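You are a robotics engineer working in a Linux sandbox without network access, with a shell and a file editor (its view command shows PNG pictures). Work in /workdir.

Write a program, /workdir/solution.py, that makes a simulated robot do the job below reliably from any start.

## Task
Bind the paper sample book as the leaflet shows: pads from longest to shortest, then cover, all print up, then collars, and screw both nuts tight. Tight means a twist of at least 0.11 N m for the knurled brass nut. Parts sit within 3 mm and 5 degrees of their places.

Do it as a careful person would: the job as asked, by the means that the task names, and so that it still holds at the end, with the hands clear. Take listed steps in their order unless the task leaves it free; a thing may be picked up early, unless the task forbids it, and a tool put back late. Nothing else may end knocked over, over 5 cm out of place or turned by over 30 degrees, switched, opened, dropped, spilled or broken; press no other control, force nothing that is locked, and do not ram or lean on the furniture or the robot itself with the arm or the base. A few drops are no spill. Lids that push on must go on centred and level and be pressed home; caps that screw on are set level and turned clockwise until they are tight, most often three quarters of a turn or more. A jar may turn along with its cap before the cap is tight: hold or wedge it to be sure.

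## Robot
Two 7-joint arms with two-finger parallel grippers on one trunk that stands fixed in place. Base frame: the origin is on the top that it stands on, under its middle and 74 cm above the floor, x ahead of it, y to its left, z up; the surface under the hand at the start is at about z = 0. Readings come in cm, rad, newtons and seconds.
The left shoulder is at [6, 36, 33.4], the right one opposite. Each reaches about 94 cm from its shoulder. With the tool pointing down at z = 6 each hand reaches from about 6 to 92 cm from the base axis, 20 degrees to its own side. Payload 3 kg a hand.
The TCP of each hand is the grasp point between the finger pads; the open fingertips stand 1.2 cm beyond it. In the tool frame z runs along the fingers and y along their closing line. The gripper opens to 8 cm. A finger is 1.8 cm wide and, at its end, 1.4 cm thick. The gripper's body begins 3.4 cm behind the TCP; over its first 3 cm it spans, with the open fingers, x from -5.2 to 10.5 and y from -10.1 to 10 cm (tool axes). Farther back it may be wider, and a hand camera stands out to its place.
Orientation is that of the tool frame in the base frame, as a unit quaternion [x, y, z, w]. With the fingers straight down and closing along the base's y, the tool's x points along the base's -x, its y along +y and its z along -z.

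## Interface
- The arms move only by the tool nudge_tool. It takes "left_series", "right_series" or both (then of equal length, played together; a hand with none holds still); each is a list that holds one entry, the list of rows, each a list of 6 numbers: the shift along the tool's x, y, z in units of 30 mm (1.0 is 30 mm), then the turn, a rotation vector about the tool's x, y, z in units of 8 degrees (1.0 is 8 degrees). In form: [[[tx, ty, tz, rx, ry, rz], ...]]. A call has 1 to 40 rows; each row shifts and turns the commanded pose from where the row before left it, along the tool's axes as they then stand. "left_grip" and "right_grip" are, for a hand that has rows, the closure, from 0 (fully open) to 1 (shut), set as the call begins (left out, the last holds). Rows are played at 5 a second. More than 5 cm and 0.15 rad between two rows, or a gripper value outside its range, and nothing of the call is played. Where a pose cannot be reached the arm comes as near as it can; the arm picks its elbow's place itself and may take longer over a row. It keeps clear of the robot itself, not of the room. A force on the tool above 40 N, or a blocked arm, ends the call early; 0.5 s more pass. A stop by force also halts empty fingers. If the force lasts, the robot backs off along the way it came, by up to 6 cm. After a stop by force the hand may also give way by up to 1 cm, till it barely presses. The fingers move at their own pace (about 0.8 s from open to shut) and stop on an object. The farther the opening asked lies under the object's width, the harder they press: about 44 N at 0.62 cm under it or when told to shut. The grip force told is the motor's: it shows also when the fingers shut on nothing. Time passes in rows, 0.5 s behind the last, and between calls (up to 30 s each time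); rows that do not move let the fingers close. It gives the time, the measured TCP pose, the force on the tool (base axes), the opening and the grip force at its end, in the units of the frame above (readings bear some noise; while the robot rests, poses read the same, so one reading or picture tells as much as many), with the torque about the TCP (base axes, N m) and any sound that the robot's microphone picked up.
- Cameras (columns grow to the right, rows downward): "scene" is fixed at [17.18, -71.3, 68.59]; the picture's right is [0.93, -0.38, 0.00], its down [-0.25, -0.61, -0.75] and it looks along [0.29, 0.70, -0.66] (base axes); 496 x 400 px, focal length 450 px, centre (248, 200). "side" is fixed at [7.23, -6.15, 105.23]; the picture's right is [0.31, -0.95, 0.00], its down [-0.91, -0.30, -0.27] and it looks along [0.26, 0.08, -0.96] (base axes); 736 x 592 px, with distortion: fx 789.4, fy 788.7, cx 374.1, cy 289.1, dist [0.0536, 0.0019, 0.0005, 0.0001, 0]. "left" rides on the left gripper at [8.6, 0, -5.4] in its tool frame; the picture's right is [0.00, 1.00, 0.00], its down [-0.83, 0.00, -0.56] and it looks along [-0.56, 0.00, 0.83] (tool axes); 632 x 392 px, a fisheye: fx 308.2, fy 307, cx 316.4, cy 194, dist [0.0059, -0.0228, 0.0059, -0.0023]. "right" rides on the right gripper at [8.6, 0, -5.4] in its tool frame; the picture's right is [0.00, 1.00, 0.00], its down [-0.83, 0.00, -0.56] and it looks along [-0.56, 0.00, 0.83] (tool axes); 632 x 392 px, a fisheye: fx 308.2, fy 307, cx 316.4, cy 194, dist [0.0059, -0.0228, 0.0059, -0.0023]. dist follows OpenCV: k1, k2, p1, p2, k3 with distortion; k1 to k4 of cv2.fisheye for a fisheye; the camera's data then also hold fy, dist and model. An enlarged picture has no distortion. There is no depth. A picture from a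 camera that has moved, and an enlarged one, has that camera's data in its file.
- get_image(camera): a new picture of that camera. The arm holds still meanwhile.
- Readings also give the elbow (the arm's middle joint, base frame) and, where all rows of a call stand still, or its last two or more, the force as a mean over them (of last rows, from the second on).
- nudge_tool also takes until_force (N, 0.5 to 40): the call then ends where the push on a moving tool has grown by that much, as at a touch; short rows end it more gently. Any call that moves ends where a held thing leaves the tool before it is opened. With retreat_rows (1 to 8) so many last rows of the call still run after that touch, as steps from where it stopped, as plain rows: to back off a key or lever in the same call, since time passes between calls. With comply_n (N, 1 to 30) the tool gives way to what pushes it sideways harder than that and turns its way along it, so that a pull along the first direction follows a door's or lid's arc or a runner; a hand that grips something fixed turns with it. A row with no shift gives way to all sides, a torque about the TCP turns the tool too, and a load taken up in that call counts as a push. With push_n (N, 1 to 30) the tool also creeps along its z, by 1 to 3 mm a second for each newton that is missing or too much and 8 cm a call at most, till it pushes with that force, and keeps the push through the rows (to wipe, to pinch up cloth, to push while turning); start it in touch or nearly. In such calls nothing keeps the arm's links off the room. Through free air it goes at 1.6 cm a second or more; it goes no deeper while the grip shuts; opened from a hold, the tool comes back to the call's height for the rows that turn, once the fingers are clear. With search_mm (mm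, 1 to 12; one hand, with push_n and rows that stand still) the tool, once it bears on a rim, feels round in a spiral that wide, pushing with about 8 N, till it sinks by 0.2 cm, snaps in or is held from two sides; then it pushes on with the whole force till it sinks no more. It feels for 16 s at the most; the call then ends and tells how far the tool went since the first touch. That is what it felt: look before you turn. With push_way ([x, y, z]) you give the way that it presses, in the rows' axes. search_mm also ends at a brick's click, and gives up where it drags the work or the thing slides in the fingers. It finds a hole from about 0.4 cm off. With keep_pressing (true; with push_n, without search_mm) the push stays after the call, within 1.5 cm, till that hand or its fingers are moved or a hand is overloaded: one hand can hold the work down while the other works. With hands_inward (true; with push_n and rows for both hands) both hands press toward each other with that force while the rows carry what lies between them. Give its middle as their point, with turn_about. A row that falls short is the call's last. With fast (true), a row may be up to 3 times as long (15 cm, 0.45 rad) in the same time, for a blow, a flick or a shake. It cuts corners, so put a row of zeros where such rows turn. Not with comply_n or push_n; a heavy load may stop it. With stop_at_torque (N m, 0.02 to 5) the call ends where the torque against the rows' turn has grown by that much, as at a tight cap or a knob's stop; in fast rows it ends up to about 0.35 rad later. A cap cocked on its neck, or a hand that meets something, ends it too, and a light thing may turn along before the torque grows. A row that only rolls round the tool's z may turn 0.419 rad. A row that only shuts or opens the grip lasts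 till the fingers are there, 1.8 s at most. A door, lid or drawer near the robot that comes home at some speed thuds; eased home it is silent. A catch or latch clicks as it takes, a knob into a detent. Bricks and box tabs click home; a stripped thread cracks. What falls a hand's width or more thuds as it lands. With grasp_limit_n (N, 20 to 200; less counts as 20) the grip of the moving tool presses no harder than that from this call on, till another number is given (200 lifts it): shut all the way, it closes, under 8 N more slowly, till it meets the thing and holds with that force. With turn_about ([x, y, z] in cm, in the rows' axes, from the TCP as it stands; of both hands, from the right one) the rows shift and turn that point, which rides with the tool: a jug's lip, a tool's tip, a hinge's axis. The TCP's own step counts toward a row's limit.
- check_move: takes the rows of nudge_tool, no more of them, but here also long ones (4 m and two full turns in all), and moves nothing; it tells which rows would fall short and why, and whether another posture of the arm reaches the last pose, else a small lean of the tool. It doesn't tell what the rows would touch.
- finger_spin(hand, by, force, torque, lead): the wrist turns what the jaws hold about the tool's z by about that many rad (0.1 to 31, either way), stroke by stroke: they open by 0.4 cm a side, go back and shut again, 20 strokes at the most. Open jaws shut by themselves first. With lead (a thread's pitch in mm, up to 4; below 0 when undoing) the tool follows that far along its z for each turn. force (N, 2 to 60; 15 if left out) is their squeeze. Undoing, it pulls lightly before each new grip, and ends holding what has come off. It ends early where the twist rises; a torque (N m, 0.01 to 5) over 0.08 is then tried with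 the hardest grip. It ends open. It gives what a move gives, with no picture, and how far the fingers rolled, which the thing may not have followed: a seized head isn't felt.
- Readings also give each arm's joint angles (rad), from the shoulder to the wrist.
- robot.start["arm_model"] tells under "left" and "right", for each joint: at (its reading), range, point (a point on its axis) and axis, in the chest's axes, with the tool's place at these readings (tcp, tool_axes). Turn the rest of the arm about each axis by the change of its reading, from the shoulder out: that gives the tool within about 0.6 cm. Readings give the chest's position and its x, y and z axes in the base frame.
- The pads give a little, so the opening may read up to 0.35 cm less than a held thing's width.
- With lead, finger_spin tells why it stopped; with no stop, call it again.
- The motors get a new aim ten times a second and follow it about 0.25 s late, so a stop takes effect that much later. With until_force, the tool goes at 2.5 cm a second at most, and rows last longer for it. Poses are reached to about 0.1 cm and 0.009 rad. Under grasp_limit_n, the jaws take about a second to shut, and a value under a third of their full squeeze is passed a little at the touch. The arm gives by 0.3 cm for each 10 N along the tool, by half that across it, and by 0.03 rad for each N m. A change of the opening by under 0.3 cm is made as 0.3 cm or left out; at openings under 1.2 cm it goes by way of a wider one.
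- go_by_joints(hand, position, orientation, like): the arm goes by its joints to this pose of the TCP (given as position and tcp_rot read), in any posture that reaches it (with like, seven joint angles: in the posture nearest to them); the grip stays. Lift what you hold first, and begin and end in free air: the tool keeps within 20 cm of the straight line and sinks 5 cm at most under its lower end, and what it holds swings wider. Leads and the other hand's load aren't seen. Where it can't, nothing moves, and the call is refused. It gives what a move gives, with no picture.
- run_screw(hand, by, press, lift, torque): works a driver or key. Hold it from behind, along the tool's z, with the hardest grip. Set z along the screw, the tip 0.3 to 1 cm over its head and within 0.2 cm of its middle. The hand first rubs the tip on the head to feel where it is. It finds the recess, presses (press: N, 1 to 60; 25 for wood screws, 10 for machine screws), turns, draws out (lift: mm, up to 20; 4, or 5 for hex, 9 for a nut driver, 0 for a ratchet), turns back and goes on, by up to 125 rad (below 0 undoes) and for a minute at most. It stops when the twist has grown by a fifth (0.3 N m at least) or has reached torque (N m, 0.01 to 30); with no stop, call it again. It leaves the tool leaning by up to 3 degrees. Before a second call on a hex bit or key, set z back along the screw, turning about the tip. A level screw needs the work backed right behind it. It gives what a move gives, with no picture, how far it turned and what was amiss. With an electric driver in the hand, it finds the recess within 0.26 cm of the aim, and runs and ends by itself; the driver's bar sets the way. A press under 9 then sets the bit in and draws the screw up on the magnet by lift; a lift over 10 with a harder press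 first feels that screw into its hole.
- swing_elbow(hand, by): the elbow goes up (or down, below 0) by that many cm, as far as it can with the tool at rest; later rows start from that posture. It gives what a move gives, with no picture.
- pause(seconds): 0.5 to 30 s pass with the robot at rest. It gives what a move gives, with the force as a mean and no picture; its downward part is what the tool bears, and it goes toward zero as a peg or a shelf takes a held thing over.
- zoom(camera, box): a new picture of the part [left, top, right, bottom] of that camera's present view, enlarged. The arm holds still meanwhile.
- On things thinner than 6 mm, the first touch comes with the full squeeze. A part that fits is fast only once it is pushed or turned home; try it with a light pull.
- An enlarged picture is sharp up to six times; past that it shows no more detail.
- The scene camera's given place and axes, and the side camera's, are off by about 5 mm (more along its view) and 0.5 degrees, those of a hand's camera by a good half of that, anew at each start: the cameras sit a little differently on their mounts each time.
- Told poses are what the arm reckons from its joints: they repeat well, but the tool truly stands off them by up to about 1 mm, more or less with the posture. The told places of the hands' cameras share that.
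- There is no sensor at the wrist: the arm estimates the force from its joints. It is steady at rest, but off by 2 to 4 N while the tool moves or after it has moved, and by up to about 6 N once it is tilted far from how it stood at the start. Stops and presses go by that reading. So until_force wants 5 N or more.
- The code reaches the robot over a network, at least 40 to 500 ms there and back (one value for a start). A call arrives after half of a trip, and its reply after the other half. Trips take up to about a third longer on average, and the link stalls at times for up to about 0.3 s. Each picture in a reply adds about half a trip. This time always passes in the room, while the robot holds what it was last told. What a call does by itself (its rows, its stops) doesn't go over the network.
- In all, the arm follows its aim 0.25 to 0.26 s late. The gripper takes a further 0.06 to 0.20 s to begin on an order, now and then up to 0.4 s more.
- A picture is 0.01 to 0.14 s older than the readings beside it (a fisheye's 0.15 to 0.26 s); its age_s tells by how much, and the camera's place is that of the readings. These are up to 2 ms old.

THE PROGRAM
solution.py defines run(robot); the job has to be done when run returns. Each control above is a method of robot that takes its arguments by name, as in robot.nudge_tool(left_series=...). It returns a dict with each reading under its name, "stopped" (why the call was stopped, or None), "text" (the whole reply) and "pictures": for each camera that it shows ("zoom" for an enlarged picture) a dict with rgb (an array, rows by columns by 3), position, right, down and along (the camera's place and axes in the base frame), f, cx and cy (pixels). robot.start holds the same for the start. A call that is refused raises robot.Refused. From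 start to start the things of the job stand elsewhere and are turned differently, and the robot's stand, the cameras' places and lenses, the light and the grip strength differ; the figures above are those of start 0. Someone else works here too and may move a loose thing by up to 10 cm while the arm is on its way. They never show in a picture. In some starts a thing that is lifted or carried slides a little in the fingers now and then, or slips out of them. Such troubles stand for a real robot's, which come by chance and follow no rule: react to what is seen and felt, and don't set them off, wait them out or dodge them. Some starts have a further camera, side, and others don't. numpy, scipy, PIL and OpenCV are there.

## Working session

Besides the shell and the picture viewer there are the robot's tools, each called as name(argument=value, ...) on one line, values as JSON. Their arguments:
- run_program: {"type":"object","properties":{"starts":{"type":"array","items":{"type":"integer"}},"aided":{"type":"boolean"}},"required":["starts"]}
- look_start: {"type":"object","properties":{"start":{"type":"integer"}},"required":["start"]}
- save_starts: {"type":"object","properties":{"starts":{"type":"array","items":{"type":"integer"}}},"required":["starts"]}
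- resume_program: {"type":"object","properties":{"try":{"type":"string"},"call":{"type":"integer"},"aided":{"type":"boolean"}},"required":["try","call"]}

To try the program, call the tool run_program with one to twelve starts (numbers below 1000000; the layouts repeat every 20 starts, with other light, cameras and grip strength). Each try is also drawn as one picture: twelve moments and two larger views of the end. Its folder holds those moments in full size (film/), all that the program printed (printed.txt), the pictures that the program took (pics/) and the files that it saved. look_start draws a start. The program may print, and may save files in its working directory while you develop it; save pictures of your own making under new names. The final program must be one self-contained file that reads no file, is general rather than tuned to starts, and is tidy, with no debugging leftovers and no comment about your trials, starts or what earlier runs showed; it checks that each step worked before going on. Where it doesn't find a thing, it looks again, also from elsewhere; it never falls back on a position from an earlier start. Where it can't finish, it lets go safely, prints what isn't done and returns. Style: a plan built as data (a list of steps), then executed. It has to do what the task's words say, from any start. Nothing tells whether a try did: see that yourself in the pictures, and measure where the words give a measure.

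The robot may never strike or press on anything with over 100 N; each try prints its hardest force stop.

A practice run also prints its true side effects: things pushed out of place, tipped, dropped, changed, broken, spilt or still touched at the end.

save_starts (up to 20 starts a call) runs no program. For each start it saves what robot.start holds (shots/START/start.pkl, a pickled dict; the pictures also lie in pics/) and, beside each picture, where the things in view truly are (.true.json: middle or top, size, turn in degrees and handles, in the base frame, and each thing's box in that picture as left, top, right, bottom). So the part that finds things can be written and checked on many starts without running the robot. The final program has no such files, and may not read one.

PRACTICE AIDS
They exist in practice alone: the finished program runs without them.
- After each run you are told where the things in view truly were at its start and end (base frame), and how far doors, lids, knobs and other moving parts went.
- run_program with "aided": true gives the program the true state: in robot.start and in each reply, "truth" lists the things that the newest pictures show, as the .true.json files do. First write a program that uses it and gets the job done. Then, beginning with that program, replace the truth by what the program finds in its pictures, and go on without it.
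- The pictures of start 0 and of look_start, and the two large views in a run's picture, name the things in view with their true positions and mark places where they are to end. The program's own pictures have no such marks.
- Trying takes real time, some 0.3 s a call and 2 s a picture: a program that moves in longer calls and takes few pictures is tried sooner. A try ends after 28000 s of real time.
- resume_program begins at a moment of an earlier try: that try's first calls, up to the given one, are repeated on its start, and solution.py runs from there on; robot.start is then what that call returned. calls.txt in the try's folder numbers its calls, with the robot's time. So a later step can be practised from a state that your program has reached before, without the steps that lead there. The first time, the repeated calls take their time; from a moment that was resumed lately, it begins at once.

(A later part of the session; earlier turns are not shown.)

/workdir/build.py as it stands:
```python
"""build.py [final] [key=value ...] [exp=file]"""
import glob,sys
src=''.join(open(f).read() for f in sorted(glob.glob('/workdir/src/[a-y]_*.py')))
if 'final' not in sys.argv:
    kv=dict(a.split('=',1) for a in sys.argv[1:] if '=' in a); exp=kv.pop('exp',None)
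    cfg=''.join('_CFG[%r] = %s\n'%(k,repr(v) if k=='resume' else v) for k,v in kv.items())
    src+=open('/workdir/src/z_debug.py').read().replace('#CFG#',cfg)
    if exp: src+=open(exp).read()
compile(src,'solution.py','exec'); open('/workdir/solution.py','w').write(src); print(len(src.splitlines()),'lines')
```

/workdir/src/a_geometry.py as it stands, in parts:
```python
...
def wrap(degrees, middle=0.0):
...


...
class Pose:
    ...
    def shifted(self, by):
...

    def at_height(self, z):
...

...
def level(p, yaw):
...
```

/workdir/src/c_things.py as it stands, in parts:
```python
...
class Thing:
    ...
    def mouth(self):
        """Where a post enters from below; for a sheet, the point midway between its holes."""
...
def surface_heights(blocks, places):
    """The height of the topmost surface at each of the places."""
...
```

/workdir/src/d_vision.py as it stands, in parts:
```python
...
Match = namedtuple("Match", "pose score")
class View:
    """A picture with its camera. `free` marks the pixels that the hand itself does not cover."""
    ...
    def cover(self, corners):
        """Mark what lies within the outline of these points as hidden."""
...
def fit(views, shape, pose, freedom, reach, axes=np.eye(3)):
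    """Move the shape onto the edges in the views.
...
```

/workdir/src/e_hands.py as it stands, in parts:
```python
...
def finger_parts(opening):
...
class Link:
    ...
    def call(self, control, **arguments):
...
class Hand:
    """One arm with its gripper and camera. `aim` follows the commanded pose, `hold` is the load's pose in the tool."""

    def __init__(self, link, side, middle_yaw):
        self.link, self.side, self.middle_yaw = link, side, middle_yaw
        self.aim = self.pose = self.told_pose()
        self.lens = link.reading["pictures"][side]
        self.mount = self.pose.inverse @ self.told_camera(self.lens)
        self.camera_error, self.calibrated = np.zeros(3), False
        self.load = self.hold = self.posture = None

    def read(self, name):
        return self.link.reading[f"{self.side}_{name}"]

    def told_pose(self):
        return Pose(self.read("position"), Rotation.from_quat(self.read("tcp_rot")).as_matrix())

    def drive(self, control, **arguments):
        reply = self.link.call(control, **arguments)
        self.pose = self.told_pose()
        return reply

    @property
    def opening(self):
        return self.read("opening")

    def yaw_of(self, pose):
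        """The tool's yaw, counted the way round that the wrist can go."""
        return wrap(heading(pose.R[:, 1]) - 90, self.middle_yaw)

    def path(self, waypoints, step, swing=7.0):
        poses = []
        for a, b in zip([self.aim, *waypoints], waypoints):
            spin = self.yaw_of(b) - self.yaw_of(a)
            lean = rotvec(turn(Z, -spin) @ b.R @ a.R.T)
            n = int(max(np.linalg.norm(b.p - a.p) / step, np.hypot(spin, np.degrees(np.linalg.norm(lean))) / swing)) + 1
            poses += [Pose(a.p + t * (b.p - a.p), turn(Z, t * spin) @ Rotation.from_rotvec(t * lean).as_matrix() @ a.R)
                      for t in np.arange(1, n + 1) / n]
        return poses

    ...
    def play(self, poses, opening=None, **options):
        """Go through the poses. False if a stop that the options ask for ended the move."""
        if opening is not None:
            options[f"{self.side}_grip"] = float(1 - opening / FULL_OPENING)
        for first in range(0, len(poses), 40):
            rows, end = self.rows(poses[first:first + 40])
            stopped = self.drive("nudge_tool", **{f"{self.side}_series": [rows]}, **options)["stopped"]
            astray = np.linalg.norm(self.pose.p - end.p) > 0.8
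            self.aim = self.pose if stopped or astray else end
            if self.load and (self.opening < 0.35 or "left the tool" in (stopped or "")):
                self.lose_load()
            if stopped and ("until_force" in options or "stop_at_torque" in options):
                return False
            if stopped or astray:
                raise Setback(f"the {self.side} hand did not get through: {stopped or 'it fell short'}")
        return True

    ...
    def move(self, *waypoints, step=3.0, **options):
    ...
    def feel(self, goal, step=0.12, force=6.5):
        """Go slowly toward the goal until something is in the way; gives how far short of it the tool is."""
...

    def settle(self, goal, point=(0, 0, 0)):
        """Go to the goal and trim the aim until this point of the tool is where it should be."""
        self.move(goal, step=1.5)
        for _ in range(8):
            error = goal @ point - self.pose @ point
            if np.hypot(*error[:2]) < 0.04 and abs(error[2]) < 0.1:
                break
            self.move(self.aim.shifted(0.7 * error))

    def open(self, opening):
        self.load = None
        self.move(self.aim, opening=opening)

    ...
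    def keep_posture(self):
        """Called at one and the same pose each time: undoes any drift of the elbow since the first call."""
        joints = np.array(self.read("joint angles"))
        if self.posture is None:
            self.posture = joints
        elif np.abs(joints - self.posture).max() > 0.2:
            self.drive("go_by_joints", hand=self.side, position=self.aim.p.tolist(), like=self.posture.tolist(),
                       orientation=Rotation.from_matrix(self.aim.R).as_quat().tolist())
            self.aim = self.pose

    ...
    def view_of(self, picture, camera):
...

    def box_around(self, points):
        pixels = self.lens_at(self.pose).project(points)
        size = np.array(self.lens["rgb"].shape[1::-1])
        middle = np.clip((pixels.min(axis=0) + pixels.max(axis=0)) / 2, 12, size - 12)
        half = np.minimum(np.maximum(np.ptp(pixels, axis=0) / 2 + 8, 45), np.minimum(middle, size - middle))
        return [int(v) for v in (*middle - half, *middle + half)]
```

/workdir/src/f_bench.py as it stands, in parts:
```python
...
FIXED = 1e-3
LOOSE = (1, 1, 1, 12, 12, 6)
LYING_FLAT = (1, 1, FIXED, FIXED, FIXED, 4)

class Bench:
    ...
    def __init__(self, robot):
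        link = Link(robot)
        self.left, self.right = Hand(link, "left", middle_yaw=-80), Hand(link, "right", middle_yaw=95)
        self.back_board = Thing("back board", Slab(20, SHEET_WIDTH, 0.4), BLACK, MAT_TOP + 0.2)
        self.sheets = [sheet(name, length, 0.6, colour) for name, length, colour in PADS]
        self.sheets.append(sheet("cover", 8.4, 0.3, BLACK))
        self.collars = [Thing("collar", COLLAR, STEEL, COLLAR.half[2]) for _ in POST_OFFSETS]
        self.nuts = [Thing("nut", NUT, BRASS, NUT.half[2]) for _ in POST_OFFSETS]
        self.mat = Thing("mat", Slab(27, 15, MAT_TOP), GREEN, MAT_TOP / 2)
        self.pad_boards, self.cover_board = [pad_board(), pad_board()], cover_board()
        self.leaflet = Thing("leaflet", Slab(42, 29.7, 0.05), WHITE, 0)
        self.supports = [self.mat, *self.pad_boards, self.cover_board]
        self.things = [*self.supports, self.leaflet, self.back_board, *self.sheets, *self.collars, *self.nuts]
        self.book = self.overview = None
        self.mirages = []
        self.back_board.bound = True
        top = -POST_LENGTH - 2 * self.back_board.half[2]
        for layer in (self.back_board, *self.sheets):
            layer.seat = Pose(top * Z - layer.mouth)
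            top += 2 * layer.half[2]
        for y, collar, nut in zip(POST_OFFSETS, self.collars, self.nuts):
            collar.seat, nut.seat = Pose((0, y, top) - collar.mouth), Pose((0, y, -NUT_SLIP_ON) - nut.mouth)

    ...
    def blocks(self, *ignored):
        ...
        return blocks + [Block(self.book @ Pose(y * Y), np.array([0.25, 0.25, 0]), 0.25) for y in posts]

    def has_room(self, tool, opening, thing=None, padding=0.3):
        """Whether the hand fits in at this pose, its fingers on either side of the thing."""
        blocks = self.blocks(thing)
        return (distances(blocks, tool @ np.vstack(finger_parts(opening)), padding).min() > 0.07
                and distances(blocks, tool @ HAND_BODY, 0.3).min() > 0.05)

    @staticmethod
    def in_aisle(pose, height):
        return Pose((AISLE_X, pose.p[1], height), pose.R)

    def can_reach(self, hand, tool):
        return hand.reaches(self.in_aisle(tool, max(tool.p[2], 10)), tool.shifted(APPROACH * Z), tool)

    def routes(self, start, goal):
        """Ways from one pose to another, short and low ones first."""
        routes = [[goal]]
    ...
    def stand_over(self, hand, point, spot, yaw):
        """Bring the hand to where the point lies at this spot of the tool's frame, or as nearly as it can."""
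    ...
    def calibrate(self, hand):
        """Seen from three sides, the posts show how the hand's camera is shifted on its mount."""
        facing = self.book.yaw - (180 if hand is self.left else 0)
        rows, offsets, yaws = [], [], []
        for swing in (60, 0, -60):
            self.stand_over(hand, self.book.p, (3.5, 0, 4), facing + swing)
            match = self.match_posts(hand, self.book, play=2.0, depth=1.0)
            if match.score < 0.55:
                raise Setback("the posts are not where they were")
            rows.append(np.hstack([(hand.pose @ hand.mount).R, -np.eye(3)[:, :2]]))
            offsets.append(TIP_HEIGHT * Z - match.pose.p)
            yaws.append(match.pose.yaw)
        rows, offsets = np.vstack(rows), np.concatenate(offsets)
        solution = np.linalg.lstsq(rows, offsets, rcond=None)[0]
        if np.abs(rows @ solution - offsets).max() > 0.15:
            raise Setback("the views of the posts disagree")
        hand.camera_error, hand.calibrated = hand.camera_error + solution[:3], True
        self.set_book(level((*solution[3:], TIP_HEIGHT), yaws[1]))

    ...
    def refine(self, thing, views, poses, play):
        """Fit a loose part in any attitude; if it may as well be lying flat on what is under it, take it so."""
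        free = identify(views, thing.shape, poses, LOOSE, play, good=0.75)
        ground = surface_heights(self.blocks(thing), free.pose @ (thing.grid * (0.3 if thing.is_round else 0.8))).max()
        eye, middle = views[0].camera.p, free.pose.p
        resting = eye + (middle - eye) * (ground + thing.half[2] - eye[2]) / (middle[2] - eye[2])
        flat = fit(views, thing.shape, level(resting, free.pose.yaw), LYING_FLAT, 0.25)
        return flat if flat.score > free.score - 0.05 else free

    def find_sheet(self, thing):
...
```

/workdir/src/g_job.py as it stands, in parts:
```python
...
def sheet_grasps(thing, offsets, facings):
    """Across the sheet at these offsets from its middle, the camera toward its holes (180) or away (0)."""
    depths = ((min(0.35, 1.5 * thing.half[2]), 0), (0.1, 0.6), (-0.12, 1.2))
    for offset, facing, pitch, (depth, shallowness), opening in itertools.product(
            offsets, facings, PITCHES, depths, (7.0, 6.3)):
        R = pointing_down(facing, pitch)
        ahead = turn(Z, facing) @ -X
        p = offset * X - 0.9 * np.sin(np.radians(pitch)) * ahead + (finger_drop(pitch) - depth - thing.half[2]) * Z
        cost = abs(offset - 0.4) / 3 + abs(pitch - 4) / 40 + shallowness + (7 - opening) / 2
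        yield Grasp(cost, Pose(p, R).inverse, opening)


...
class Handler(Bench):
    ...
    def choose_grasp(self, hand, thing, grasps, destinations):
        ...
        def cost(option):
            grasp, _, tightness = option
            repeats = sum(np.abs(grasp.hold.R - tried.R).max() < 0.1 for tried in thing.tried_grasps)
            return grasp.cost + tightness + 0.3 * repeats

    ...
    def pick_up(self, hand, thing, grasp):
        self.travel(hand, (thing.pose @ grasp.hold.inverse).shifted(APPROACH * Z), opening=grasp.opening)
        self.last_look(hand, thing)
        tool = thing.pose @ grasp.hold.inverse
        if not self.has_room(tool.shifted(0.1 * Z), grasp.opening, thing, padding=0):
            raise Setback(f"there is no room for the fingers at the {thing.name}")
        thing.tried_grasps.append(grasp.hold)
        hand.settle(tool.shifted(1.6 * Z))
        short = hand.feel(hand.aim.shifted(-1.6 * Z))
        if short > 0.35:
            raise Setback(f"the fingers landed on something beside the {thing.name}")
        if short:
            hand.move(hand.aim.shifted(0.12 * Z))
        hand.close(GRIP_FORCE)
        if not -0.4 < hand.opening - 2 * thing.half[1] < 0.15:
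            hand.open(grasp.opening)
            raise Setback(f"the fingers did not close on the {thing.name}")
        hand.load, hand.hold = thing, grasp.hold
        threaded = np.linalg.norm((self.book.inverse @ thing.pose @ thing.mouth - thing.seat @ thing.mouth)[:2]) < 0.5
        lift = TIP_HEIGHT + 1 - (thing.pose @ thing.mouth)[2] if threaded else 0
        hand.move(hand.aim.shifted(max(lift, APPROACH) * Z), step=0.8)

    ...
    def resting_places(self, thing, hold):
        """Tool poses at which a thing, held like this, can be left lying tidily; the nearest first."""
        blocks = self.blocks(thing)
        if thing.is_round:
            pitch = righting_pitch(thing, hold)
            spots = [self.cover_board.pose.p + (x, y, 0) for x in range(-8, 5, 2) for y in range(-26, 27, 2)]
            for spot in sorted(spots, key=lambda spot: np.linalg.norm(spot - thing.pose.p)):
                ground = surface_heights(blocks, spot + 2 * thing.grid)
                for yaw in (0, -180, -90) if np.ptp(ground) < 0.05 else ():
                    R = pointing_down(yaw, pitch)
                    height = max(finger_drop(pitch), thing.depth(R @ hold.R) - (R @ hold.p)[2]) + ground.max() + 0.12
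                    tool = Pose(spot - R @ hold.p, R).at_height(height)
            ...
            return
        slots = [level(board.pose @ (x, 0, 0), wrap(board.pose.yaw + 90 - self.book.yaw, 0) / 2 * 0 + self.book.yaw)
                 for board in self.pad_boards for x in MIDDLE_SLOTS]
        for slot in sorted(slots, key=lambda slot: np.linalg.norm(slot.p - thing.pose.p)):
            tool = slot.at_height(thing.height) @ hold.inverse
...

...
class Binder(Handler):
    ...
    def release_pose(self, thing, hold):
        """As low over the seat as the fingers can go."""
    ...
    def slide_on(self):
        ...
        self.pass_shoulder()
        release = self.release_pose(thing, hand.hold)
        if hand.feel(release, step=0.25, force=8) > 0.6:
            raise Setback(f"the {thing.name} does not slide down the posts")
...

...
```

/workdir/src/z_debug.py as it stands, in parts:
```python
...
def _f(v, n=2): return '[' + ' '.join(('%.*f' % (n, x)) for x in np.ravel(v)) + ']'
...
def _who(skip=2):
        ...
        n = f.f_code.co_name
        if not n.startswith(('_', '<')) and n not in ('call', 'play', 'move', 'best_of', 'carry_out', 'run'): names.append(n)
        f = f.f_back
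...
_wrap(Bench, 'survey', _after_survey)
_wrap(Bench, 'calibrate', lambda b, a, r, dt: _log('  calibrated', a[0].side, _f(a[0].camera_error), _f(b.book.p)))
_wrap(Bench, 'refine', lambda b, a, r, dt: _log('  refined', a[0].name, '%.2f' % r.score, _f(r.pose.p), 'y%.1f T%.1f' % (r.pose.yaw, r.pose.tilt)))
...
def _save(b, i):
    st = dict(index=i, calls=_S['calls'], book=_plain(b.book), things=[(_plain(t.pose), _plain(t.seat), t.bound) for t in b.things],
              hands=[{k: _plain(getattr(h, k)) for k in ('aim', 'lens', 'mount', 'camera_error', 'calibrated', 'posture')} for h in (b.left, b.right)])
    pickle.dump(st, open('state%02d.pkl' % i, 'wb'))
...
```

```bash
cd /workdir && python3 - <<'E'
p='src/e_hands.py'; s=open(p).read()
a=s.index('        self.aim = self.pose = self.told_pose()'); b=s.index('    @property\n    def opening')
s=s[:a]+'''        self.aim = self.pose
        self.lens = link.reading["pictures"][side]
        axes = np.column_stack([self.lens["right"], self.lens["down"], self.lens["along"]])
        self.mount = self.pose.inverse @ Pose(self.lens["position"], Rotation.from_matrix(axes).as_matrix())
        self.calibrated = False
        self.load = self.hold = self.posture = None

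    def read(self, name):
        return self.link.reading[f"{self.side}_{name}"]

    @property
    def pose(self):
        return Pose(self.read("position"), Rotation.from_quat(self.read("tcp_rot")).as_matrix())

'''+s[b:]
s=s.replace('stopped = self.drive("nudge_tool"','stopped = self.link.call("nudge_tool"')
s=s.replace('''            self.drive("go_by_joints", hand=self.side, position=self.aim.p.tolist(), like=self.posture.tolist(),
                       orientation''','''            self.link.call("go_by_joints", hand=self.side, position=self.aim.p.tolist(), like=self.posture.tolist(),
                           orientation''')
a=s.index('    @staticmethod\n    def told_camera'); b=s.index('    def box_around')
s=s[:a]+'''    def view_of(self, picture, pose):
        focal = np.array([picture["f"], picture.get("fy", picture["f"])])
        centre = np.array([picture["cx"], picture["cy"]]) - 0.5
        view = View(picture["rgb"], pose @ self.mount, focal, centre, picture.get("dist"))
        for part in finger_parts(self.opening):
            view.cover(pose @ part)
        return view

    def lens_at(self, pose):
        """The camera's geometry with the tool at this pose, for planning."""
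        return self.view_of(self.lens, pose)

    def look(self, points=None):
        """The camera's whole picture, or an enlarged one of the part that holds the points."""
        if points is None:
            picture = self.link.call("get_image", camera=self.side)["pictures"][self.side]
        else:
            picture = self.link.call("zoom", camera=self.side, box=self.box_around(points))["pictures"]["zoom"]
        view = self.view_of(picture, self.pose)
        view.free[view.rgb.max(axis=2) < 5] = 0
        return view

'''+s[b:]
a=s.index('    def settle'); b=s.index('    def open(')
s=s[:a]+'''    def settle(self, goal, point=(0, 0, 0), tolerance=0.05):
        """Go to the goal and trim the aim until this point of the tool is where it should be."""
        self.move(goal, goal, step=1.5)
        for gain in (0.7, 0.5, 0.4, 0.3, 0.3, 0.3):
            error = goal @ point - self.pose @ point
            if np.hypot(*error[:2]) < tolerance and abs(error[2]) < 0.12:
                break
            trimmed = self.aim.shifted(gain * error)
            self.move(trimmed, trimmed)

'''+s[b:]
s=s.replace('''    def __init__(self, link, side, middle_yaw):
        self.link, self.side, self.middle_yaw = link, side, middle_yaw
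''','''    def __init__(self, link, side, shoulder, middle_yaw):
        self.link, self.side, self.shoulder, self.middle_yaw = link, side, np.array(shoulder), middle_yaw
''')
s=s.replace('''    def path(self''','''    def strain(self, pose):
        """Grows as the wrist comes so near the shoulder that the arm can hardly fold enough."""
        return max(0, 31 - np.linalg.norm((pose @ (-20 * Z))[:2] - self.shoulder)) / 3

    def path(self''')
open(p,'w').write(s)

p='src/f_bench.py'; s=open(p).read()
s=s.replace('''        self.left, self.right = Hand(link, "left", middle_yaw=-80), Hand(link, "right", middle_yaw=95)
''','''        self.left = Hand(link, "left", shoulder=(6, 36), middle_yaw=-80)
        self.right = Hand(link, "right", shoulder=(6, -36), middle_yaw=95)
''')
s=s.replace("for swing in (60, 0, -60):\n            self.stand_over(hand, self.book.p, (3.5, 0, 4), facing + swing)","for swing in (100, 35, -35, -100):\n            self.stand_over(hand, self.book.p, (2, 0, 4), facing + swing)")
s=s.replace("Seen from three sides","Seen from all round")
s=s.replace("hand.camera_error, hand.calibrated = hand.camera_error + solution[:3], True","hand.mount, hand.calibrated = hand.mount @ Pose(solution[:3]), True")
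s=s.replace('''        ground = surface_heights(self.blocks(thing), free.pose @ (thing.grid * (0.3 if thing.is_round else 0.8))).max()
        eye, middle = views[0].camera.p, free.pose.p
        resting = eye + (middle - eye) * (ground + thing.half[2] - eye[2]) / (middle[2] - eye[2])
        flat = fit(views, thing.shape, level(resting, free.pose.yaw), LYING_FLAT, 0.25)
        return flat if flat.score > free.score - 0.05 else free
''','''        flat = fit(views, thing.shape, level(free.pose.p, free.pose.yaw), LEVEL, 0.25)
        if flat.score < free.score - 0.06:
            return free
        under = surface_heights(self.blocks(thing), flat.pose @ (thing.grid * (0.3 if thing.is_round else 0.8)))
        resting = flat.pose.at_height(under.max() + thing.half[2])
        return Match(resting, flat.score) if abs(resting.p[2] - flat.pose.p[2]) < 0.4 else flat
''')
s=s.replace('''LYING_FLAT = ''','''LEVEL = (1, 1, 1, FIXED, FIXED, 4)
LYING_FLAT = ''')
open(p,'w').write(s)

p='src/g_job.py'; s=open(p).read()
s=s.replace("        cost = abs(offset - 0.4) / 3 + abs(pitch - 4) / 40 + shallowness + (7 - opening) / 2","        cost = abs(offset - 0.4) / 3 + abs(pitch - best_view) / 40 + shallowness + (7 - opening) / 2")
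s=s.replace("    for offset, facing, pitch, (depth","    best_view = np.clip(4 * (thing.mouth[0] - 4), 0, 18)\n    for offset, facing, pitch, (depth")
s=s.replace("            return grasp.cost + tightness + 0.3 * repeats","            return grasp.cost + tightness + 0.3 * repeats + hand.strain(thing.pose @ grasp.hold.inverse)")
s=s.replace("        hand.settle(tool.shifted(1.6 * Z))","        hand.settle(tool.shifted(1.6 * Z), tolerance=0.1)")
s=s.replace('''        release = self.release_pose(thing, hand.hold)
        if hand.feel(release, step=0.25, force=8) > 0.6:''','''        release = hand.aim.at_height(self.release_pose(thing, hand.hold).p[2])
        if hand.feel(release, step=0.25, force=8) > 0.6:''')
s=s.replace('''        slots = [level(board.pose @ (x, 0, 0), wrap(board.pose.yaw + 90 - self.book.yaw, 0) / 2 * 0 + self.book.yaw)
                 for board in self.pad_boards for x in MIDDLE_SLOTS]
''','''        slots = [level(board.pose @ (x, 0, 0), board.pose.yaw + swing) for board in self.pad_boards
                 for x in MIDDLE_SLOTS for swing in (90, -90) if abs(wrap(board.pose.yaw + swing - self.book.yaw)) < 90]
''')
open(p,'w').write(s)
p='src/z_debug.py'; s=open(p).read()
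s=s.replace("_f(a[0].camera_error)","_f(a[0].mount.p)").replace("'camera_error', ","")
s=s.replace("not in ('call', 'play',","not in ('call', 'drive', 'play',")
open(p,'w').write(s)
E
cat > ls.sh <<'E'
#!/bin/bash
# compact log view: ls.sh run [pattern]
grep -E "${2:-STEP|SETBACK|REFUSED|STOP|END|Trace|Error}" /workdir/runs/$1*/log.txt -h | sed 's/ *$//' | cut -c1-${3:-170}
E
chmod +x ls.sh; python3 build.py
```

```text
1566 lines
```

run_program(starts=[0], aided=true)

```text
start 0: the program ran to its end; ended at 771 s after 671 calls; force stops 0; side effects: none; picture: runs/025_start0/film.png
truly, at the start (base frame, cm): back board with posts middle [29.5, 2.0, 3.9], turned -90.0 degrees; purple paper pad middle [32.2, 30.5, 1.9], turned -90.0 degrees; blue paper pad middle [40.8, -26.5, 1.9], turned -90.0 degrees; green paper pad middle [23.6, -26.5, 1.9], turned -90.0 degrees; yellow paper pad middle [49.4, 30.5, 1.9], turned -90.0 degrees; orange paper pad middle [49.4, -26.5, 1.9], turned -90.0 degrees; red paper pad middle [23.6, 30.5, 1.9], turned -90.0 degrees; pink paper pad middle [40.8, 30.5, 1.9], turned -90.0 degrees; white paper pad middle [32.2, -26.5, 1.9], turned -90.0 degrees; front cover middle [45.5, 11.7, 1.8], turned -86.0 degrees; steel collar middle [46.7, -6.5, 1.2], turned -113.0 degrees; steel collar middle [39.5, -5.0, 0.4], turned 124.0 degrees; knurled brass nut middle [49.3, -2.6, 1.5], turned -127.0 degrees; knurled brass nut middle [49.9, 1.1, 1.5], turned 22.0 degrees; sample book leaflet middle [62.6, 2.0, 13.3], turned -90.0 degrees; left pad board middle [36.5, 30.5, 0.8], turned -90.0 degrees
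truly, at the end (base frame, cm): back board with posts middle [29.6, 2.5, 3.9], turned -91.0 degrees; purple paper pad middle [29.6, 2.7, 1.0], turned -91.0 degrees; blue paper pad middle [29.6, 3.4, 1.6], turned -91.0 degrees; green paper pad middle [29.7, 4.1, 2.2], turned -91.0 degrees; yellow paper pad middle [29.7, 4.8, 2.8], turned -91.0 degrees; orange paper pad middle [29.7, 5.5, 3.4], turned -91.0 degrees; red paper pad middle [29.7, 6.2, 4.0], turned -91.0 degrees; pink paper pad middle [29.8, 6.9, 4.6], turned -91.0 degrees; white paper pad middle [29.8, 7.6, 5.2], turned -91.0 degrees; front cover middle [29.7, 8.3, 5.6], turned -91.0 degrees; steel collar middle [28.0, 11.3, 6.2], turned -107.0 degrees; steel collar middle [31.6, 11.3, 6.2], turned 70.0 degrees; knurled brass nut middle [28.0, 11.3, 7.8], turned -69.0 degrees; knurled brass nut middle [31.6, 11.3, 7.8], turned 61.0 degrees; teal t-shirt middle [43.3, -58.0, 3.0], its own corners (two of the hem, then the upper outer ends) [[35.6, -55.9, 0.2], [42.2, -60.9, 0.5], [42.1, -66.6, 0.1], [37.8, -49.1, 0.1]], the middle of its top edge [53.2, -60.5, 0.9], 18% lying open
put on the first collar: neither hand can get at the collar
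put on the second collar: a collar is not to be found
The book is bound and both nuts are tight.
```

```bash
cd /workdir && ./ls.sh 025 "STEP|SETBACK|REFUSED|STOP|END|calibrated|grasp |hold|locate_posts|let_go" 140 | grep -v "  #.*let_go" | sed 's/<[a-z_<]*//' | head -90
```

```text
== STEP 0 find the parts calls 0 clock 0 real 0
  calibrated left [8.22 0.21 -5.14] [29.53 10.75 7.50]
== STEP 1 put on the purple pad calls 50 clock 80 real 99
  grasp 0.4s left purple pad ('cost 0.43', '[-0.45 0.00 0.91]', 'pitch 30', 7.0)
  hold [-0.16 -0.03 1.06] mouth [0.03 -6.74 0.76]
  fit016 match_posts s0.81 [29.57 10.80 7.43] y89.5 T0.0 0.1s
  hold [-0.15 -0.03 1.05] mouth [0.05 0.02 -0.80]
  hold [-0.16 -0.03 1.06] mouth [0.02 0.05 -1.59]
  fit019 let_go_and_check s0.68 [29.47 2.28 1.00] y89.3 T1.0 0.1s vs purple paper [-0.03 -0.02 -0.00] y-90 T0
== STEP 2 put on the blue pad calls 81 clock 128 real 145
  grasp 0.3s left blue pad ('cost 0.21', '[0.39 0.00 0.86]', 'pitch 20', 7.0)
  hold [-0.64 -0.02 0.73] mouth [0.16 -6.77 0.84]
  fit026 match_posts s0.84 [29.59 10.90 7.46] y89.3 T0.0 0.1s
  hold [-0.62 -0.03 0.69] mouth [0.01 0.02 -0.89]
  hold [-0.62 -0.03 0.69] mouth [-0.01 -0.01 -1.50]
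  fit029 let_go_and_check s0.71 [29.43 3.08 1.63] y89.0 T1.7 0.1s vs blue paper p [-0.07 -0.02 0.03] y-90 T0
== STEP 3 put on the green pad calls 114 clock 174 real 190
  grasp 0.4s left green pad ('cost 0.17', '[0.54 0.00 0.77]', 'pitch 10', 7.0)
  hold [-0.79 -0.03 0.63] mouth [-0.02 -6.71 0.92]
  fit036 match_posts s0.86 [29.55 10.97 7.40] y89.1 T0.0 0.1s
  hold [-0.78 -0.04 0.61] mouth [-0.02 -0.03 -0.90]
  hold [-0.78 -0.04 0.61] mouth [-0.07 -0.02 -1.52]
  fit039 let_go_and_check s0.74 [29.51 3.78 2.14] y89.4 T0.5 0.1s vs green paper  [0.01 -0.12 -0.06] y-90 T0
== STEP 4 put on the yellow pad calls 146 clock 219 real 233
  grasp 0.3s left yellow pad ('cost 0.10', '[0.54 0.00 0.77]', 'pitch 10', 7.0)
  hold [-0.72 -0.03 0.79] mouth [-2.38 0.03 0.82]
  fit046 match_posts s0.93 [29.61 10.96 7.47] y89.4 T0.0 0.1s
  hold [-0.71 -0.02 0.79] mouth [0.02 0.01 -0.90]
  hold [-0.71 -0.03 0.78] mouth [0.03 -0.01 -1.50]
  fit049 let_go_and_check s0.79 [29.48 4.53 2.82] y88.9 T1.0 0.0s vs yellow paper [-0.02 -0.07 0.02] y-91 T0
== STEP 5 put on the orange pad calls 180 clock 267 real 280
  grasp 0.6s left orange pad ('cost 0.17', '[0.54 0.00 0.77]', 'pitch 10', 7.0)
  hold [-0.69 -0.03 0.56] mouth [-2.32 0.02 1.09]
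  fit056 match_posts s0.92 [29.61 10.99 7.49] y89.0 T0.0 0.1s
  hold [-0.69 -0.02 0.56] mouth [0.03 0.02 -0.94]
  hold [-0.69 -0.02 0.57] mouth [-0.05 0.01 -1.43]
  fit059 let_go_and_check s0.73 [29.50 5.29 3.45] y88.7 T2.7 0.0s vs orange paper [0.00 -0.01 0.05] y-91 T0
== STEP 6 put on the red pad calls 212 clock 311 real 325
  grasp 0.5s left red pad ('cost 1.27', '[-0.69 0.00 0.86]', 'pitch 50', 7.0)
  hold [-0.41 -0.03 1.14] mouth [-3.42 0.08 0.76]
  fit066 match_posts s0.85 [29.65 11.03 7.45] y89.0 T0.0 0.1s
  hold [-0.38 -0.03 1.14] mouth [0.07 0.03 -0.87]
  hold [-0.41 -0.03 1.14] mouth [-0.05 0.04 -1.54]
  fit069 let_go_and_check s0.63 [29.57 5.98 3.97] y89.1 T0.3 0.1s vs red paper pa [-0.03 -0.02 -0.03] y-91 T0
== STEP 7 put on the pink pad calls 243 clock 354 real 371
  grasp 0.4s left pink pad ('cost 0.14', '[0.70 0.00 0.63]', 'pitch 0', 7.0)
  hold [-0.71 -0.03 0.74] mouth [-2.36 0.10 0.81]
  fit076 match_posts s0.83 [29.64 11.01 7.51] y88.9 T0.0 0.1s
  hold [-0.71 -0.03 0.73] mouth [0.02 -0.03 -0.87]
  hold [-0.71 -0.03 0.73] mouth [0.00 0.02 -1.56]
  fit079 let_go_and_check s0.78 [29.63 6.72 4.60] y89.1 T0.4 0.1s vs pink paper p [0.03 -0.08 -0.00] y-90 T0
== STEP 8 put on the white pad calls 274 clock 397 real 427
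  grasp 0.4s left white pad ('cost 0.10', '[0.70 0.00 0.63]', 'pitch -0', 7.0)
  hold [-0.80 -0.03 0.53] mouth [-2.45 0.08 1.02]
  fit086 match_posts s0.85 [29.65 11.11 7.47] y88.9 T0.0 0.1s
  hold [-0.81 -0.03 0.53] mouth [0.01 -0.01 -0.80]
  hold [-0.83 -0.03 0.54] mouth [-0.06 -0.03 -1.57]
  fit089 let_go_and_check s0.76 [29.68 7.51 5.11] y89.1 T0.5 0.0s vs white paper  [-0.02 0.01 -0.09] y-90 T0
== STEP 9 put on the cover calls 304 clock 437 real 483
  grasp 0.5s left cover ('cost 0.38', '[0.16 -0.00 1.04]', 'pitch -10', 7.0)
  hold [-0.01 -0.01 1.07] mouth [-2.50 0.04 0.86]
  fit096 match_posts s0.86 [29.75 11.18 7.48] y88.6 T0.0 0.1s
  hold [-0.02 -0.02 1.07] mouth [-0.08 0.05 -0.90]
  hold [-0.01 -0.02 1.07] mouth [-0.05 0.03 -1.59]
  fit099 let_go_and_check s0.60 [29.72 8.22 5.48] y88.9 T0.7 0.1s vs front cover [0.12 -0.08 -0.12] y-91 T0
== STEP 10 put on the first collar calls 334 clock 476 real 535
  grasp 0.5s left collar None
  grasp 0.3s left collar None
  grasp 0.2s right collar None
!! SETBACK neither hand can get at the collar
  grasp 0.5s left collar ('cost 0.59', '[0.00 0.00 1.23]', 'pitch 0', np.float64(2.5))
  hold [0.12 -0.03 1.20] mouth [-2.19 -0.85 0.95]
  fit108 match_posts s0.78 [29.73 11.17 7.48] y89.0 T0.0 0.1s
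  hold [0.15 -0.03 1.18] mouth [-0.02 1.84 -0.95]
  hold [0.18 -0.02 1.12] mouth [-0.04 1.83 -1.43]
  fit111 let_go_and_check s0.82 [28.01 11.25 6.12] y89.0 T0.3 0.1s vs steel collar [0.01 0.05 -0.08] y-107 T0
== STEP 11 put on the second collar calls 390 clock 538 real 608
!! SETBACK a collar is not to be found
  grasp 0.6s left collar ('cost 0.00', '[0.00 0.00 1.06]', 'pitch 0', np.float64(2.5))
  hold [-0.02 -0.03 0.98] mouth [-1.54 -3.49 1.03]
  fit123 match_posts s0.78 [29.74 11.18 7.49] y88.4 T0.0 0.1s
  hold [-0.00 -0.03 0.97] mouth [-0.02 -1.79 -0.86]
  hold [-0.04 -0.03 1.00] mouth [-0.11 -1.83 -1.55]
  fit126 let_go_and_check s0.83 [31.63 11.16 6.18] y88.4 T0.2 0.1s vs steel collar [0.03 -0.04 -0.02] y70 T0
== STEP 12 put on the first nut calls 572 clock 685 real 789
  grasp 1.1s left nut ('cost 0.50', '[0.00 0.00 0.96]', 'pitch 0', np.float64(2.35))
  hold [0.15 -0.02 0.97] mouth [2.11 -0.78 0.97]
  fit133 match_posts s0.84 [29.84 11.11 7.47] y88.4 T0.0 0.1s
  #615 l feel t720 [28.18 11.34 9.23] y38 p-1 o1.68/26 F[0 0 1] M[0.04 -0.18 0.08] STOP stopped in row 7 (left hand): the forc
  #616 l feel t721 [28.18 11.32 9.21] y38 p-1 o1.68/24 F[-2 -0 1] M[0.07 -0.33 -0.01] STOP stopped in row 4 (left hand): the f
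```

```bash
cd /workdir && sed -n '/STEP 10/,$p' runs/025_start0/log.txt | grep -v -E "settle|survey|chk-no|stand_over" | sed 's/ M\[[^]]*\]//; s/<[a-z_<]*//; s/ *$//' | cut -c1-150 | head -110
```

```text
== STEP 10 put on the first collar calls 334 clock 476 real 535
  fit102 refine s0.71 [46.86 -6.62 1.08] y79.9 T1.4 0.7s vs steel collar [0.16 -0.12 -0.12] y-113 T0
  refined collar 0.69 [46.86 -6.62 1.20] y79.9 T0.0
  grasp 0.5s left collar None
  grasp 0.3s left collar None
  #349 l travel t493 [45.10 47.97 44.94] y-0 p0 o1.60/0 F[-0 0 -1]    [-0.19 -0.48 -0.09 2.25 -0.04 1.37 -0.26]
  #350 l keep_posture t494 [45.03 47.96 45.00] y-0 p0 o1.60/0 F[0 2 1]    [0.16 -0.52 -0.36 2.24 -0.18 1.39 -0.13]
  grasp 0.2s right collar None
!! SETBACK neither hand can get at the collar
  fit105 refine s0.79 [46.68 -6.64 1.23] y0.0 T1.4 0.1s vs steel collar [-0.02 -0.14 0.03] y-113 T0
  refined collar 0.78 [46.68 -6.64 1.20] y0.0 T0.0
  grasp 0.5s left collar ('cost 0.59', '[0.00 0.00 1.23]', 'pitch 0', np.float64(2.5))
  #366 l travel t506 [46.90 -6.70 6.09] y-50 p-0 o2.50/0 F[-1 -1 -1]    [0.31 0.64 0.49 2.03 -0.53 0.59 0.29]
  fit106 last_look s0.97 [46.72 -6.67 1.20] y0.0 T0.0 0.1s vs steel collar [0.02 -0.17 0.00] y-113 T0
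  #371 l feel t513 [46.71 -6.67 2.49] y-50 p-0 o2.50/0 F[-0 2 0]
  #372 l close t514 [46.71 -6.67 2.48] y-50 p-0 o1.33/29 F[-0 2 0]
  #373 l pick_up t516 [46.72 -6.67 6.02] y-50 p-0 o1.33/28 F[0 2 -1]
  #376 l travel t519 [30.66 8.92 10.03] y-41 p-0 o1.33/28 F[0 1 -2]    [0.06 0.01 0.76 2.83 -0.02 0.30 0.13]
  fit107 check_load s0.87 [30.55 8.98 8.83] y8.9 T0.1 0.0s vs steel collar [0.05 -0.02 0.03] y-106 T0
  hold [0.12 -0.03 1.20] mouth [-2.19 -0.85 0.95]
  fit108 match_posts s0.78 [29.73 11.17 7.48] y89.0 T0.0 0.1s
  #379 l enter t520 [28.16 11.09 10.04] y-41 p-0 o1.33/28 F[1 1 -0]
  #383 l feel t528 [28.02 11.11 8.11] y-41 p-0 o1.33/29 F[-1 1 -1]
  fit109 check_load s0.91 [27.89 11.18 6.93] y8.8 T0.2 0.1s vs steel collar [-0.01 -0.02 0.03] y-106 T0
  hold [0.15 -0.03 1.18] mouth [-0.02 1.84 -0.95]
  #385 l pass_shoulder t535 [28.06 11.07 7.57] y-41 p-0 o1.33/29 F[-0 0 -0]
  fit110 check_load s0.86 [27.91 11.17 6.45] y8.8 T1.3 0.0s vs steel collar [-0.09 -0.13 -0.05] y-107 T1
  hold [0.18 -0.02 1.12] mouth [-0.04 1.83 -1.43]
  #387 l feel t536 [28.06 11.12 7.35] y-41 p-0 o1.33/28 F[-1 1 0]
  #388 l open t537 [28.06 11.12 7.34] y-41 p-0 o2.30/0 F[-1 1 0]
  #389 l let_go_and_check t538 [28.08 11.17 10.80] y-41 p-0 o2.30/0 F[-0 1 -1]
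  fit111 let_go_and_check s0.82 [28.01 11.25 6.12] y89.0 T0.3 0.1s vs steel collar [0.01 0.05 -0.08] y-107 T0
== STEP 11 put on the second collar calls 390 clock 538 real 608
  fit114 refine s0.37 [43.23 8.77 0.33] y-61.2 T94.3 0.7s vs cover board [-2.87 5.57 -0.47] y-86 T0
  refined collar 0.37 [43.23 8.77 0.33] y-61.2 T94.3
  share [('collar', np.float64(0.61), '[48.4 13.6 0.9]')]
  share [('collar', np.float64(0.64), '[54.7 19.2 0.7]')]
  share [('collar', np.float64(0.64), '[54.7 19.2 0.7]')]
  share [('collar', np.float64(0.64), '[54.7 19.2 0.7]')]
  share [('collar', np.float64(0.64), '[54.7 19.2 0.7]')]
  share [('collar', np.float64(0.64), '[54.7 19.2 0.7]')]
  share [('collar', np.float64(0.68), '[37.1 13.2 0.8]')]
  swept 33s [('collar', '[37.06 13.17 0.76]', 35)]
  fit115 refine s0.52 [36.70 13.68 -0.01] y0.5 T56.6 0.8s vs front cover [7.00 5.38 -5.61] y-91 T0
  refined collar 0.52 [36.70 13.68 -0.01] y0.5 T56.6
  share [('collar', np.float64(0.59), '[23.3 12.1 0.8]')]
  share [('collar', np.float64(0.59), '[23.3 12.1 0.8]')]
  share [('collar', np.float64(0.59), '[23.3 12.1 0.8]')]
  share [('collar', np.float64(0.81), '[54.8 19.2 0.7]')]
  swept 19s [('collar', '[54.82 19.24 0.71]', 34)]
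  fit116 refine s0.50 [55.21 18.82 1.13] y18.7 T67.9 0.9s vs cover board [9.11 15.62 0.33] y-86 T0
  refined collar 0.50 [55.21 18.82 1.13] y18.7 T67.9
  share [('collar', np.float64(0.6), '[48.4 13.5 0.8]')]
  share [('collar', np.float64(0.75), '[53.9 22.4 0.8]')]
  swept 10s [('collar', '[53.86 22.42 0.82]', 98)]
  fit117 refine s0.51 [53.75 22.49 1.05] y106.1 T83.9 0.9s vs cover board [7.65 19.29 0.25] y-86 T0
  refined collar 0.51 [53.75 22.49 1.05] y106.1 T83.9
  share [('collar', np.float64(0.59), '[53.9 22.4 0.8]')]
  share [('collar', np.float64(0.63), '[48.4 13.5 0.8]')]
  share [('collar', np.float64(0.63), '[48.4 13.5 0.8]')]
  share [('collar', np.float64(0.63), '[48.4 13.5 0.8]')]
  share [('collar', np.float64(0.63), '[48.4 13.5 0.8]')]
  share [('collar', np.float64(0.63), '[48.4 13.5 0.8]')]
  share [('collar', np.float64(0.67), '[39.6 -5.2 0.7]')]
  swept 36s [('collar', '[39.64 -5.20 0.74]', 16)]
!! SETBACK a collar is not to be found
  fit120 refine s0.93 [39.47 -5.16 0.47] y-60.1 T0.4 0.8s vs steel collar [-0.03 -0.16 0.07] y124 T0
  refined collar 0.93 [39.47 -5.16 0.40] y-60.1 T0.0
  grasp 0.6s left collar ('cost 0.00', '[0.00 0.00 1.06]', 'pitch 0', np.float64(2.5))
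  #549 l travel t654 [39.42 -5.08 4.98] y0 p-0 o2.50/0 F[0 0 -1]    [0.46 0.51 0.38 2.26 -0.44 0.44 1.20]
  fit121 last_look s0.95 [39.48 -5.12 0.40] y0.0 T0.0 0.1s vs steel collar [-0.02 -0.12 0.00] y124 T0
  #552 l feel t659 [39.42 -5.10 1.44] y0 p-0 o2.50/0 F[-1 1 -0]
  #553 l close t660 [39.42 -5.10 1.44] y0 p-0 o1.36/26 F[-0 1 -0]
  #554 l pick_up t662 [39.45 -5.06 4.97] y0 p-0 o1.36/26 F[-1 0 -2]
  #557 l travel t664 [33.20 9.60 9.88] y-40 p0 o1.36/26 F[0 2 -2]    [-0.01 0.06 0.75 2.79 -0.13 0.31 0.15]
  fit122 check_load s0.97 [33.19 9.57 8.90] y-40.5 T0.2 0.1s vs steel collar [-0.01 -0.03 0.00] y83 T0
  hold [-0.02 -0.03 0.98] mouth [-1.54 -3.49 1.03]
  fit123 match_posts s0.78 [29.74 11.18 7.49] y88.4 T0.0 0.1s
  #560 l enter t666 [31.43 11.14 9.86] y-41 p0 o1.36/26 F[-0 1 -1]
  #565 l feel t674 [31.55 11.13 8.00] y-41 p0 o1.36/26 F[0 0 1]
  fit124 check_load s0.93 [31.53 11.11 7.03] y-41.5 T0.2 0.1s vs steel collar [-0.07 0.01 0.03] y81 T0
  hold [-0.00 -0.03 0.97] mouth [-0.02 -1.79 -0.86]
  #567 l pass_shoulder t681 [31.56 11.07 7.34] y-41 p0 o1.33/24 F[0 3 -2]
  fit125 check_load s0.83 [31.57 11.02 6.34] y-41.5 T0.4 0.1s vs steel collar [-0.03 -0.08 -0.06] y70 T0
  hold [-0.04 -0.03 1.00] mouth [-0.11 -1.83 -1.55]
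  #569 l feel t682 [31.55 11.07 7.33] y-41 p0 o1.33/24 F[0 3 -2]
  #570 l open t683 [31.56 11.12 7.32] y-41 p0 o2.34/0 F[-0 1 -0]
  #571 l let_go_and_check t685 [31.59 11.17 10.80] y-41 p0 o2.34/0 F[-0 1 -3]
  fit126 let_go_and_check s0.83 [31.63 11.16 6.18] y88.4 T0.2 0.1s vs steel collar [0.03 -0.04 -0.02] y70 T0
== STEP 12 put on the first nut calls 572 clock 685 real 789
  fit129 refine s0.66 [49.36 -2.78 1.53] y-0.0 T3.6 0.9s vs knurled bras [0.06 -0.18 0.03] y-127 T0
  refined nut 0.62 [49.35 -2.78 1.52] y-0.0 T0.0
  share [('nut', np.float64(0.67), '[49.4 -2.7 1.5]')]
  swept 4s [('nut', '[49.43 -2.71 1.55]', 0)]
  fit130 refine s0.85 [49.30 -2.75 1.56] y-0.0 T0.7 0.1s vs knurled bras [0.00 -0.15 0.06] y-127 T0
  refined nut 0.85 [49.30 -2.75 1.52] y-0.0 T0.0
  grasp 1.1s left nut ('cost 0.50', '[0.00 0.00 0.96]', 'pitch 0', np.float64(2.35))
  #602 l travel t703 [49.32 -2.75 6.07] y-10 p-0 o2.34/0 F[-2 0 -1]    [0.36 0.58 0.35 2.08 -0.39 0.55 0.82]
  fit131 last_look s0.85 [49.31 -2.76 1.52] y0.0 T0.0 0.1s vs knurled bras [0.01 -0.16 0.02] y-127 T0
  #605 l feel t708 [49.41 -2.69 2.58] y-10 p-0 o2.34/0 F[-1 0 0]
  #606 l close t709 [49.42 -2.68 2.58] y-10 p-0 o1.72/26 F[-1 1 0]
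  #607 l pick_up t711 [49.36 -2.69 6.08] y-10 p-0 o1.72/26 F[0 1 -1]
  #610 l travel t715 [30.68 13.37 10.16] y38 p-0 o1.68/25 F[1 1 -1]    [0.34 -0.07 0.43 2.93 0.10 0.28 1.35]
  fit132 check_load s0.90 [30.58 13.26 9.18] y48.3 T0.3 0.1s vs knurled bras [-0.02 -0.14 -0.02] y-69 T0
  hold [0.15 -0.02 0.97] mouth [2.11 -0.78 0.97]
  fit133 match_posts s0.84 [29.84 11.11 7.47] y88.4 T0.0 0.1s
  #613 l enter t717 [28.17 11.29 10.14] y38 p-1 o1.68/25 F[1 0 -1]
  #615 l feel t720 [28.18 11.34 9.23] y38 p-1 o1.68/26 F[0 0 1] STOP stopped in row 7 (left hand): the force on the tool changed by as much as was ask
  #616 l feel t721 [28.18 11.32 9.21] y38 p-1 o1.68/24 F[-2 -0 1] STOP stopped in row 4 (left hand): the force on the tool changed by as much as was a
  fit134 check_load s0.88 [28.10 11.22 8.23] y48.4 T0.3 0.1s vs knurled bras [-0.00 -0.08 0.03] y-69 T0
```

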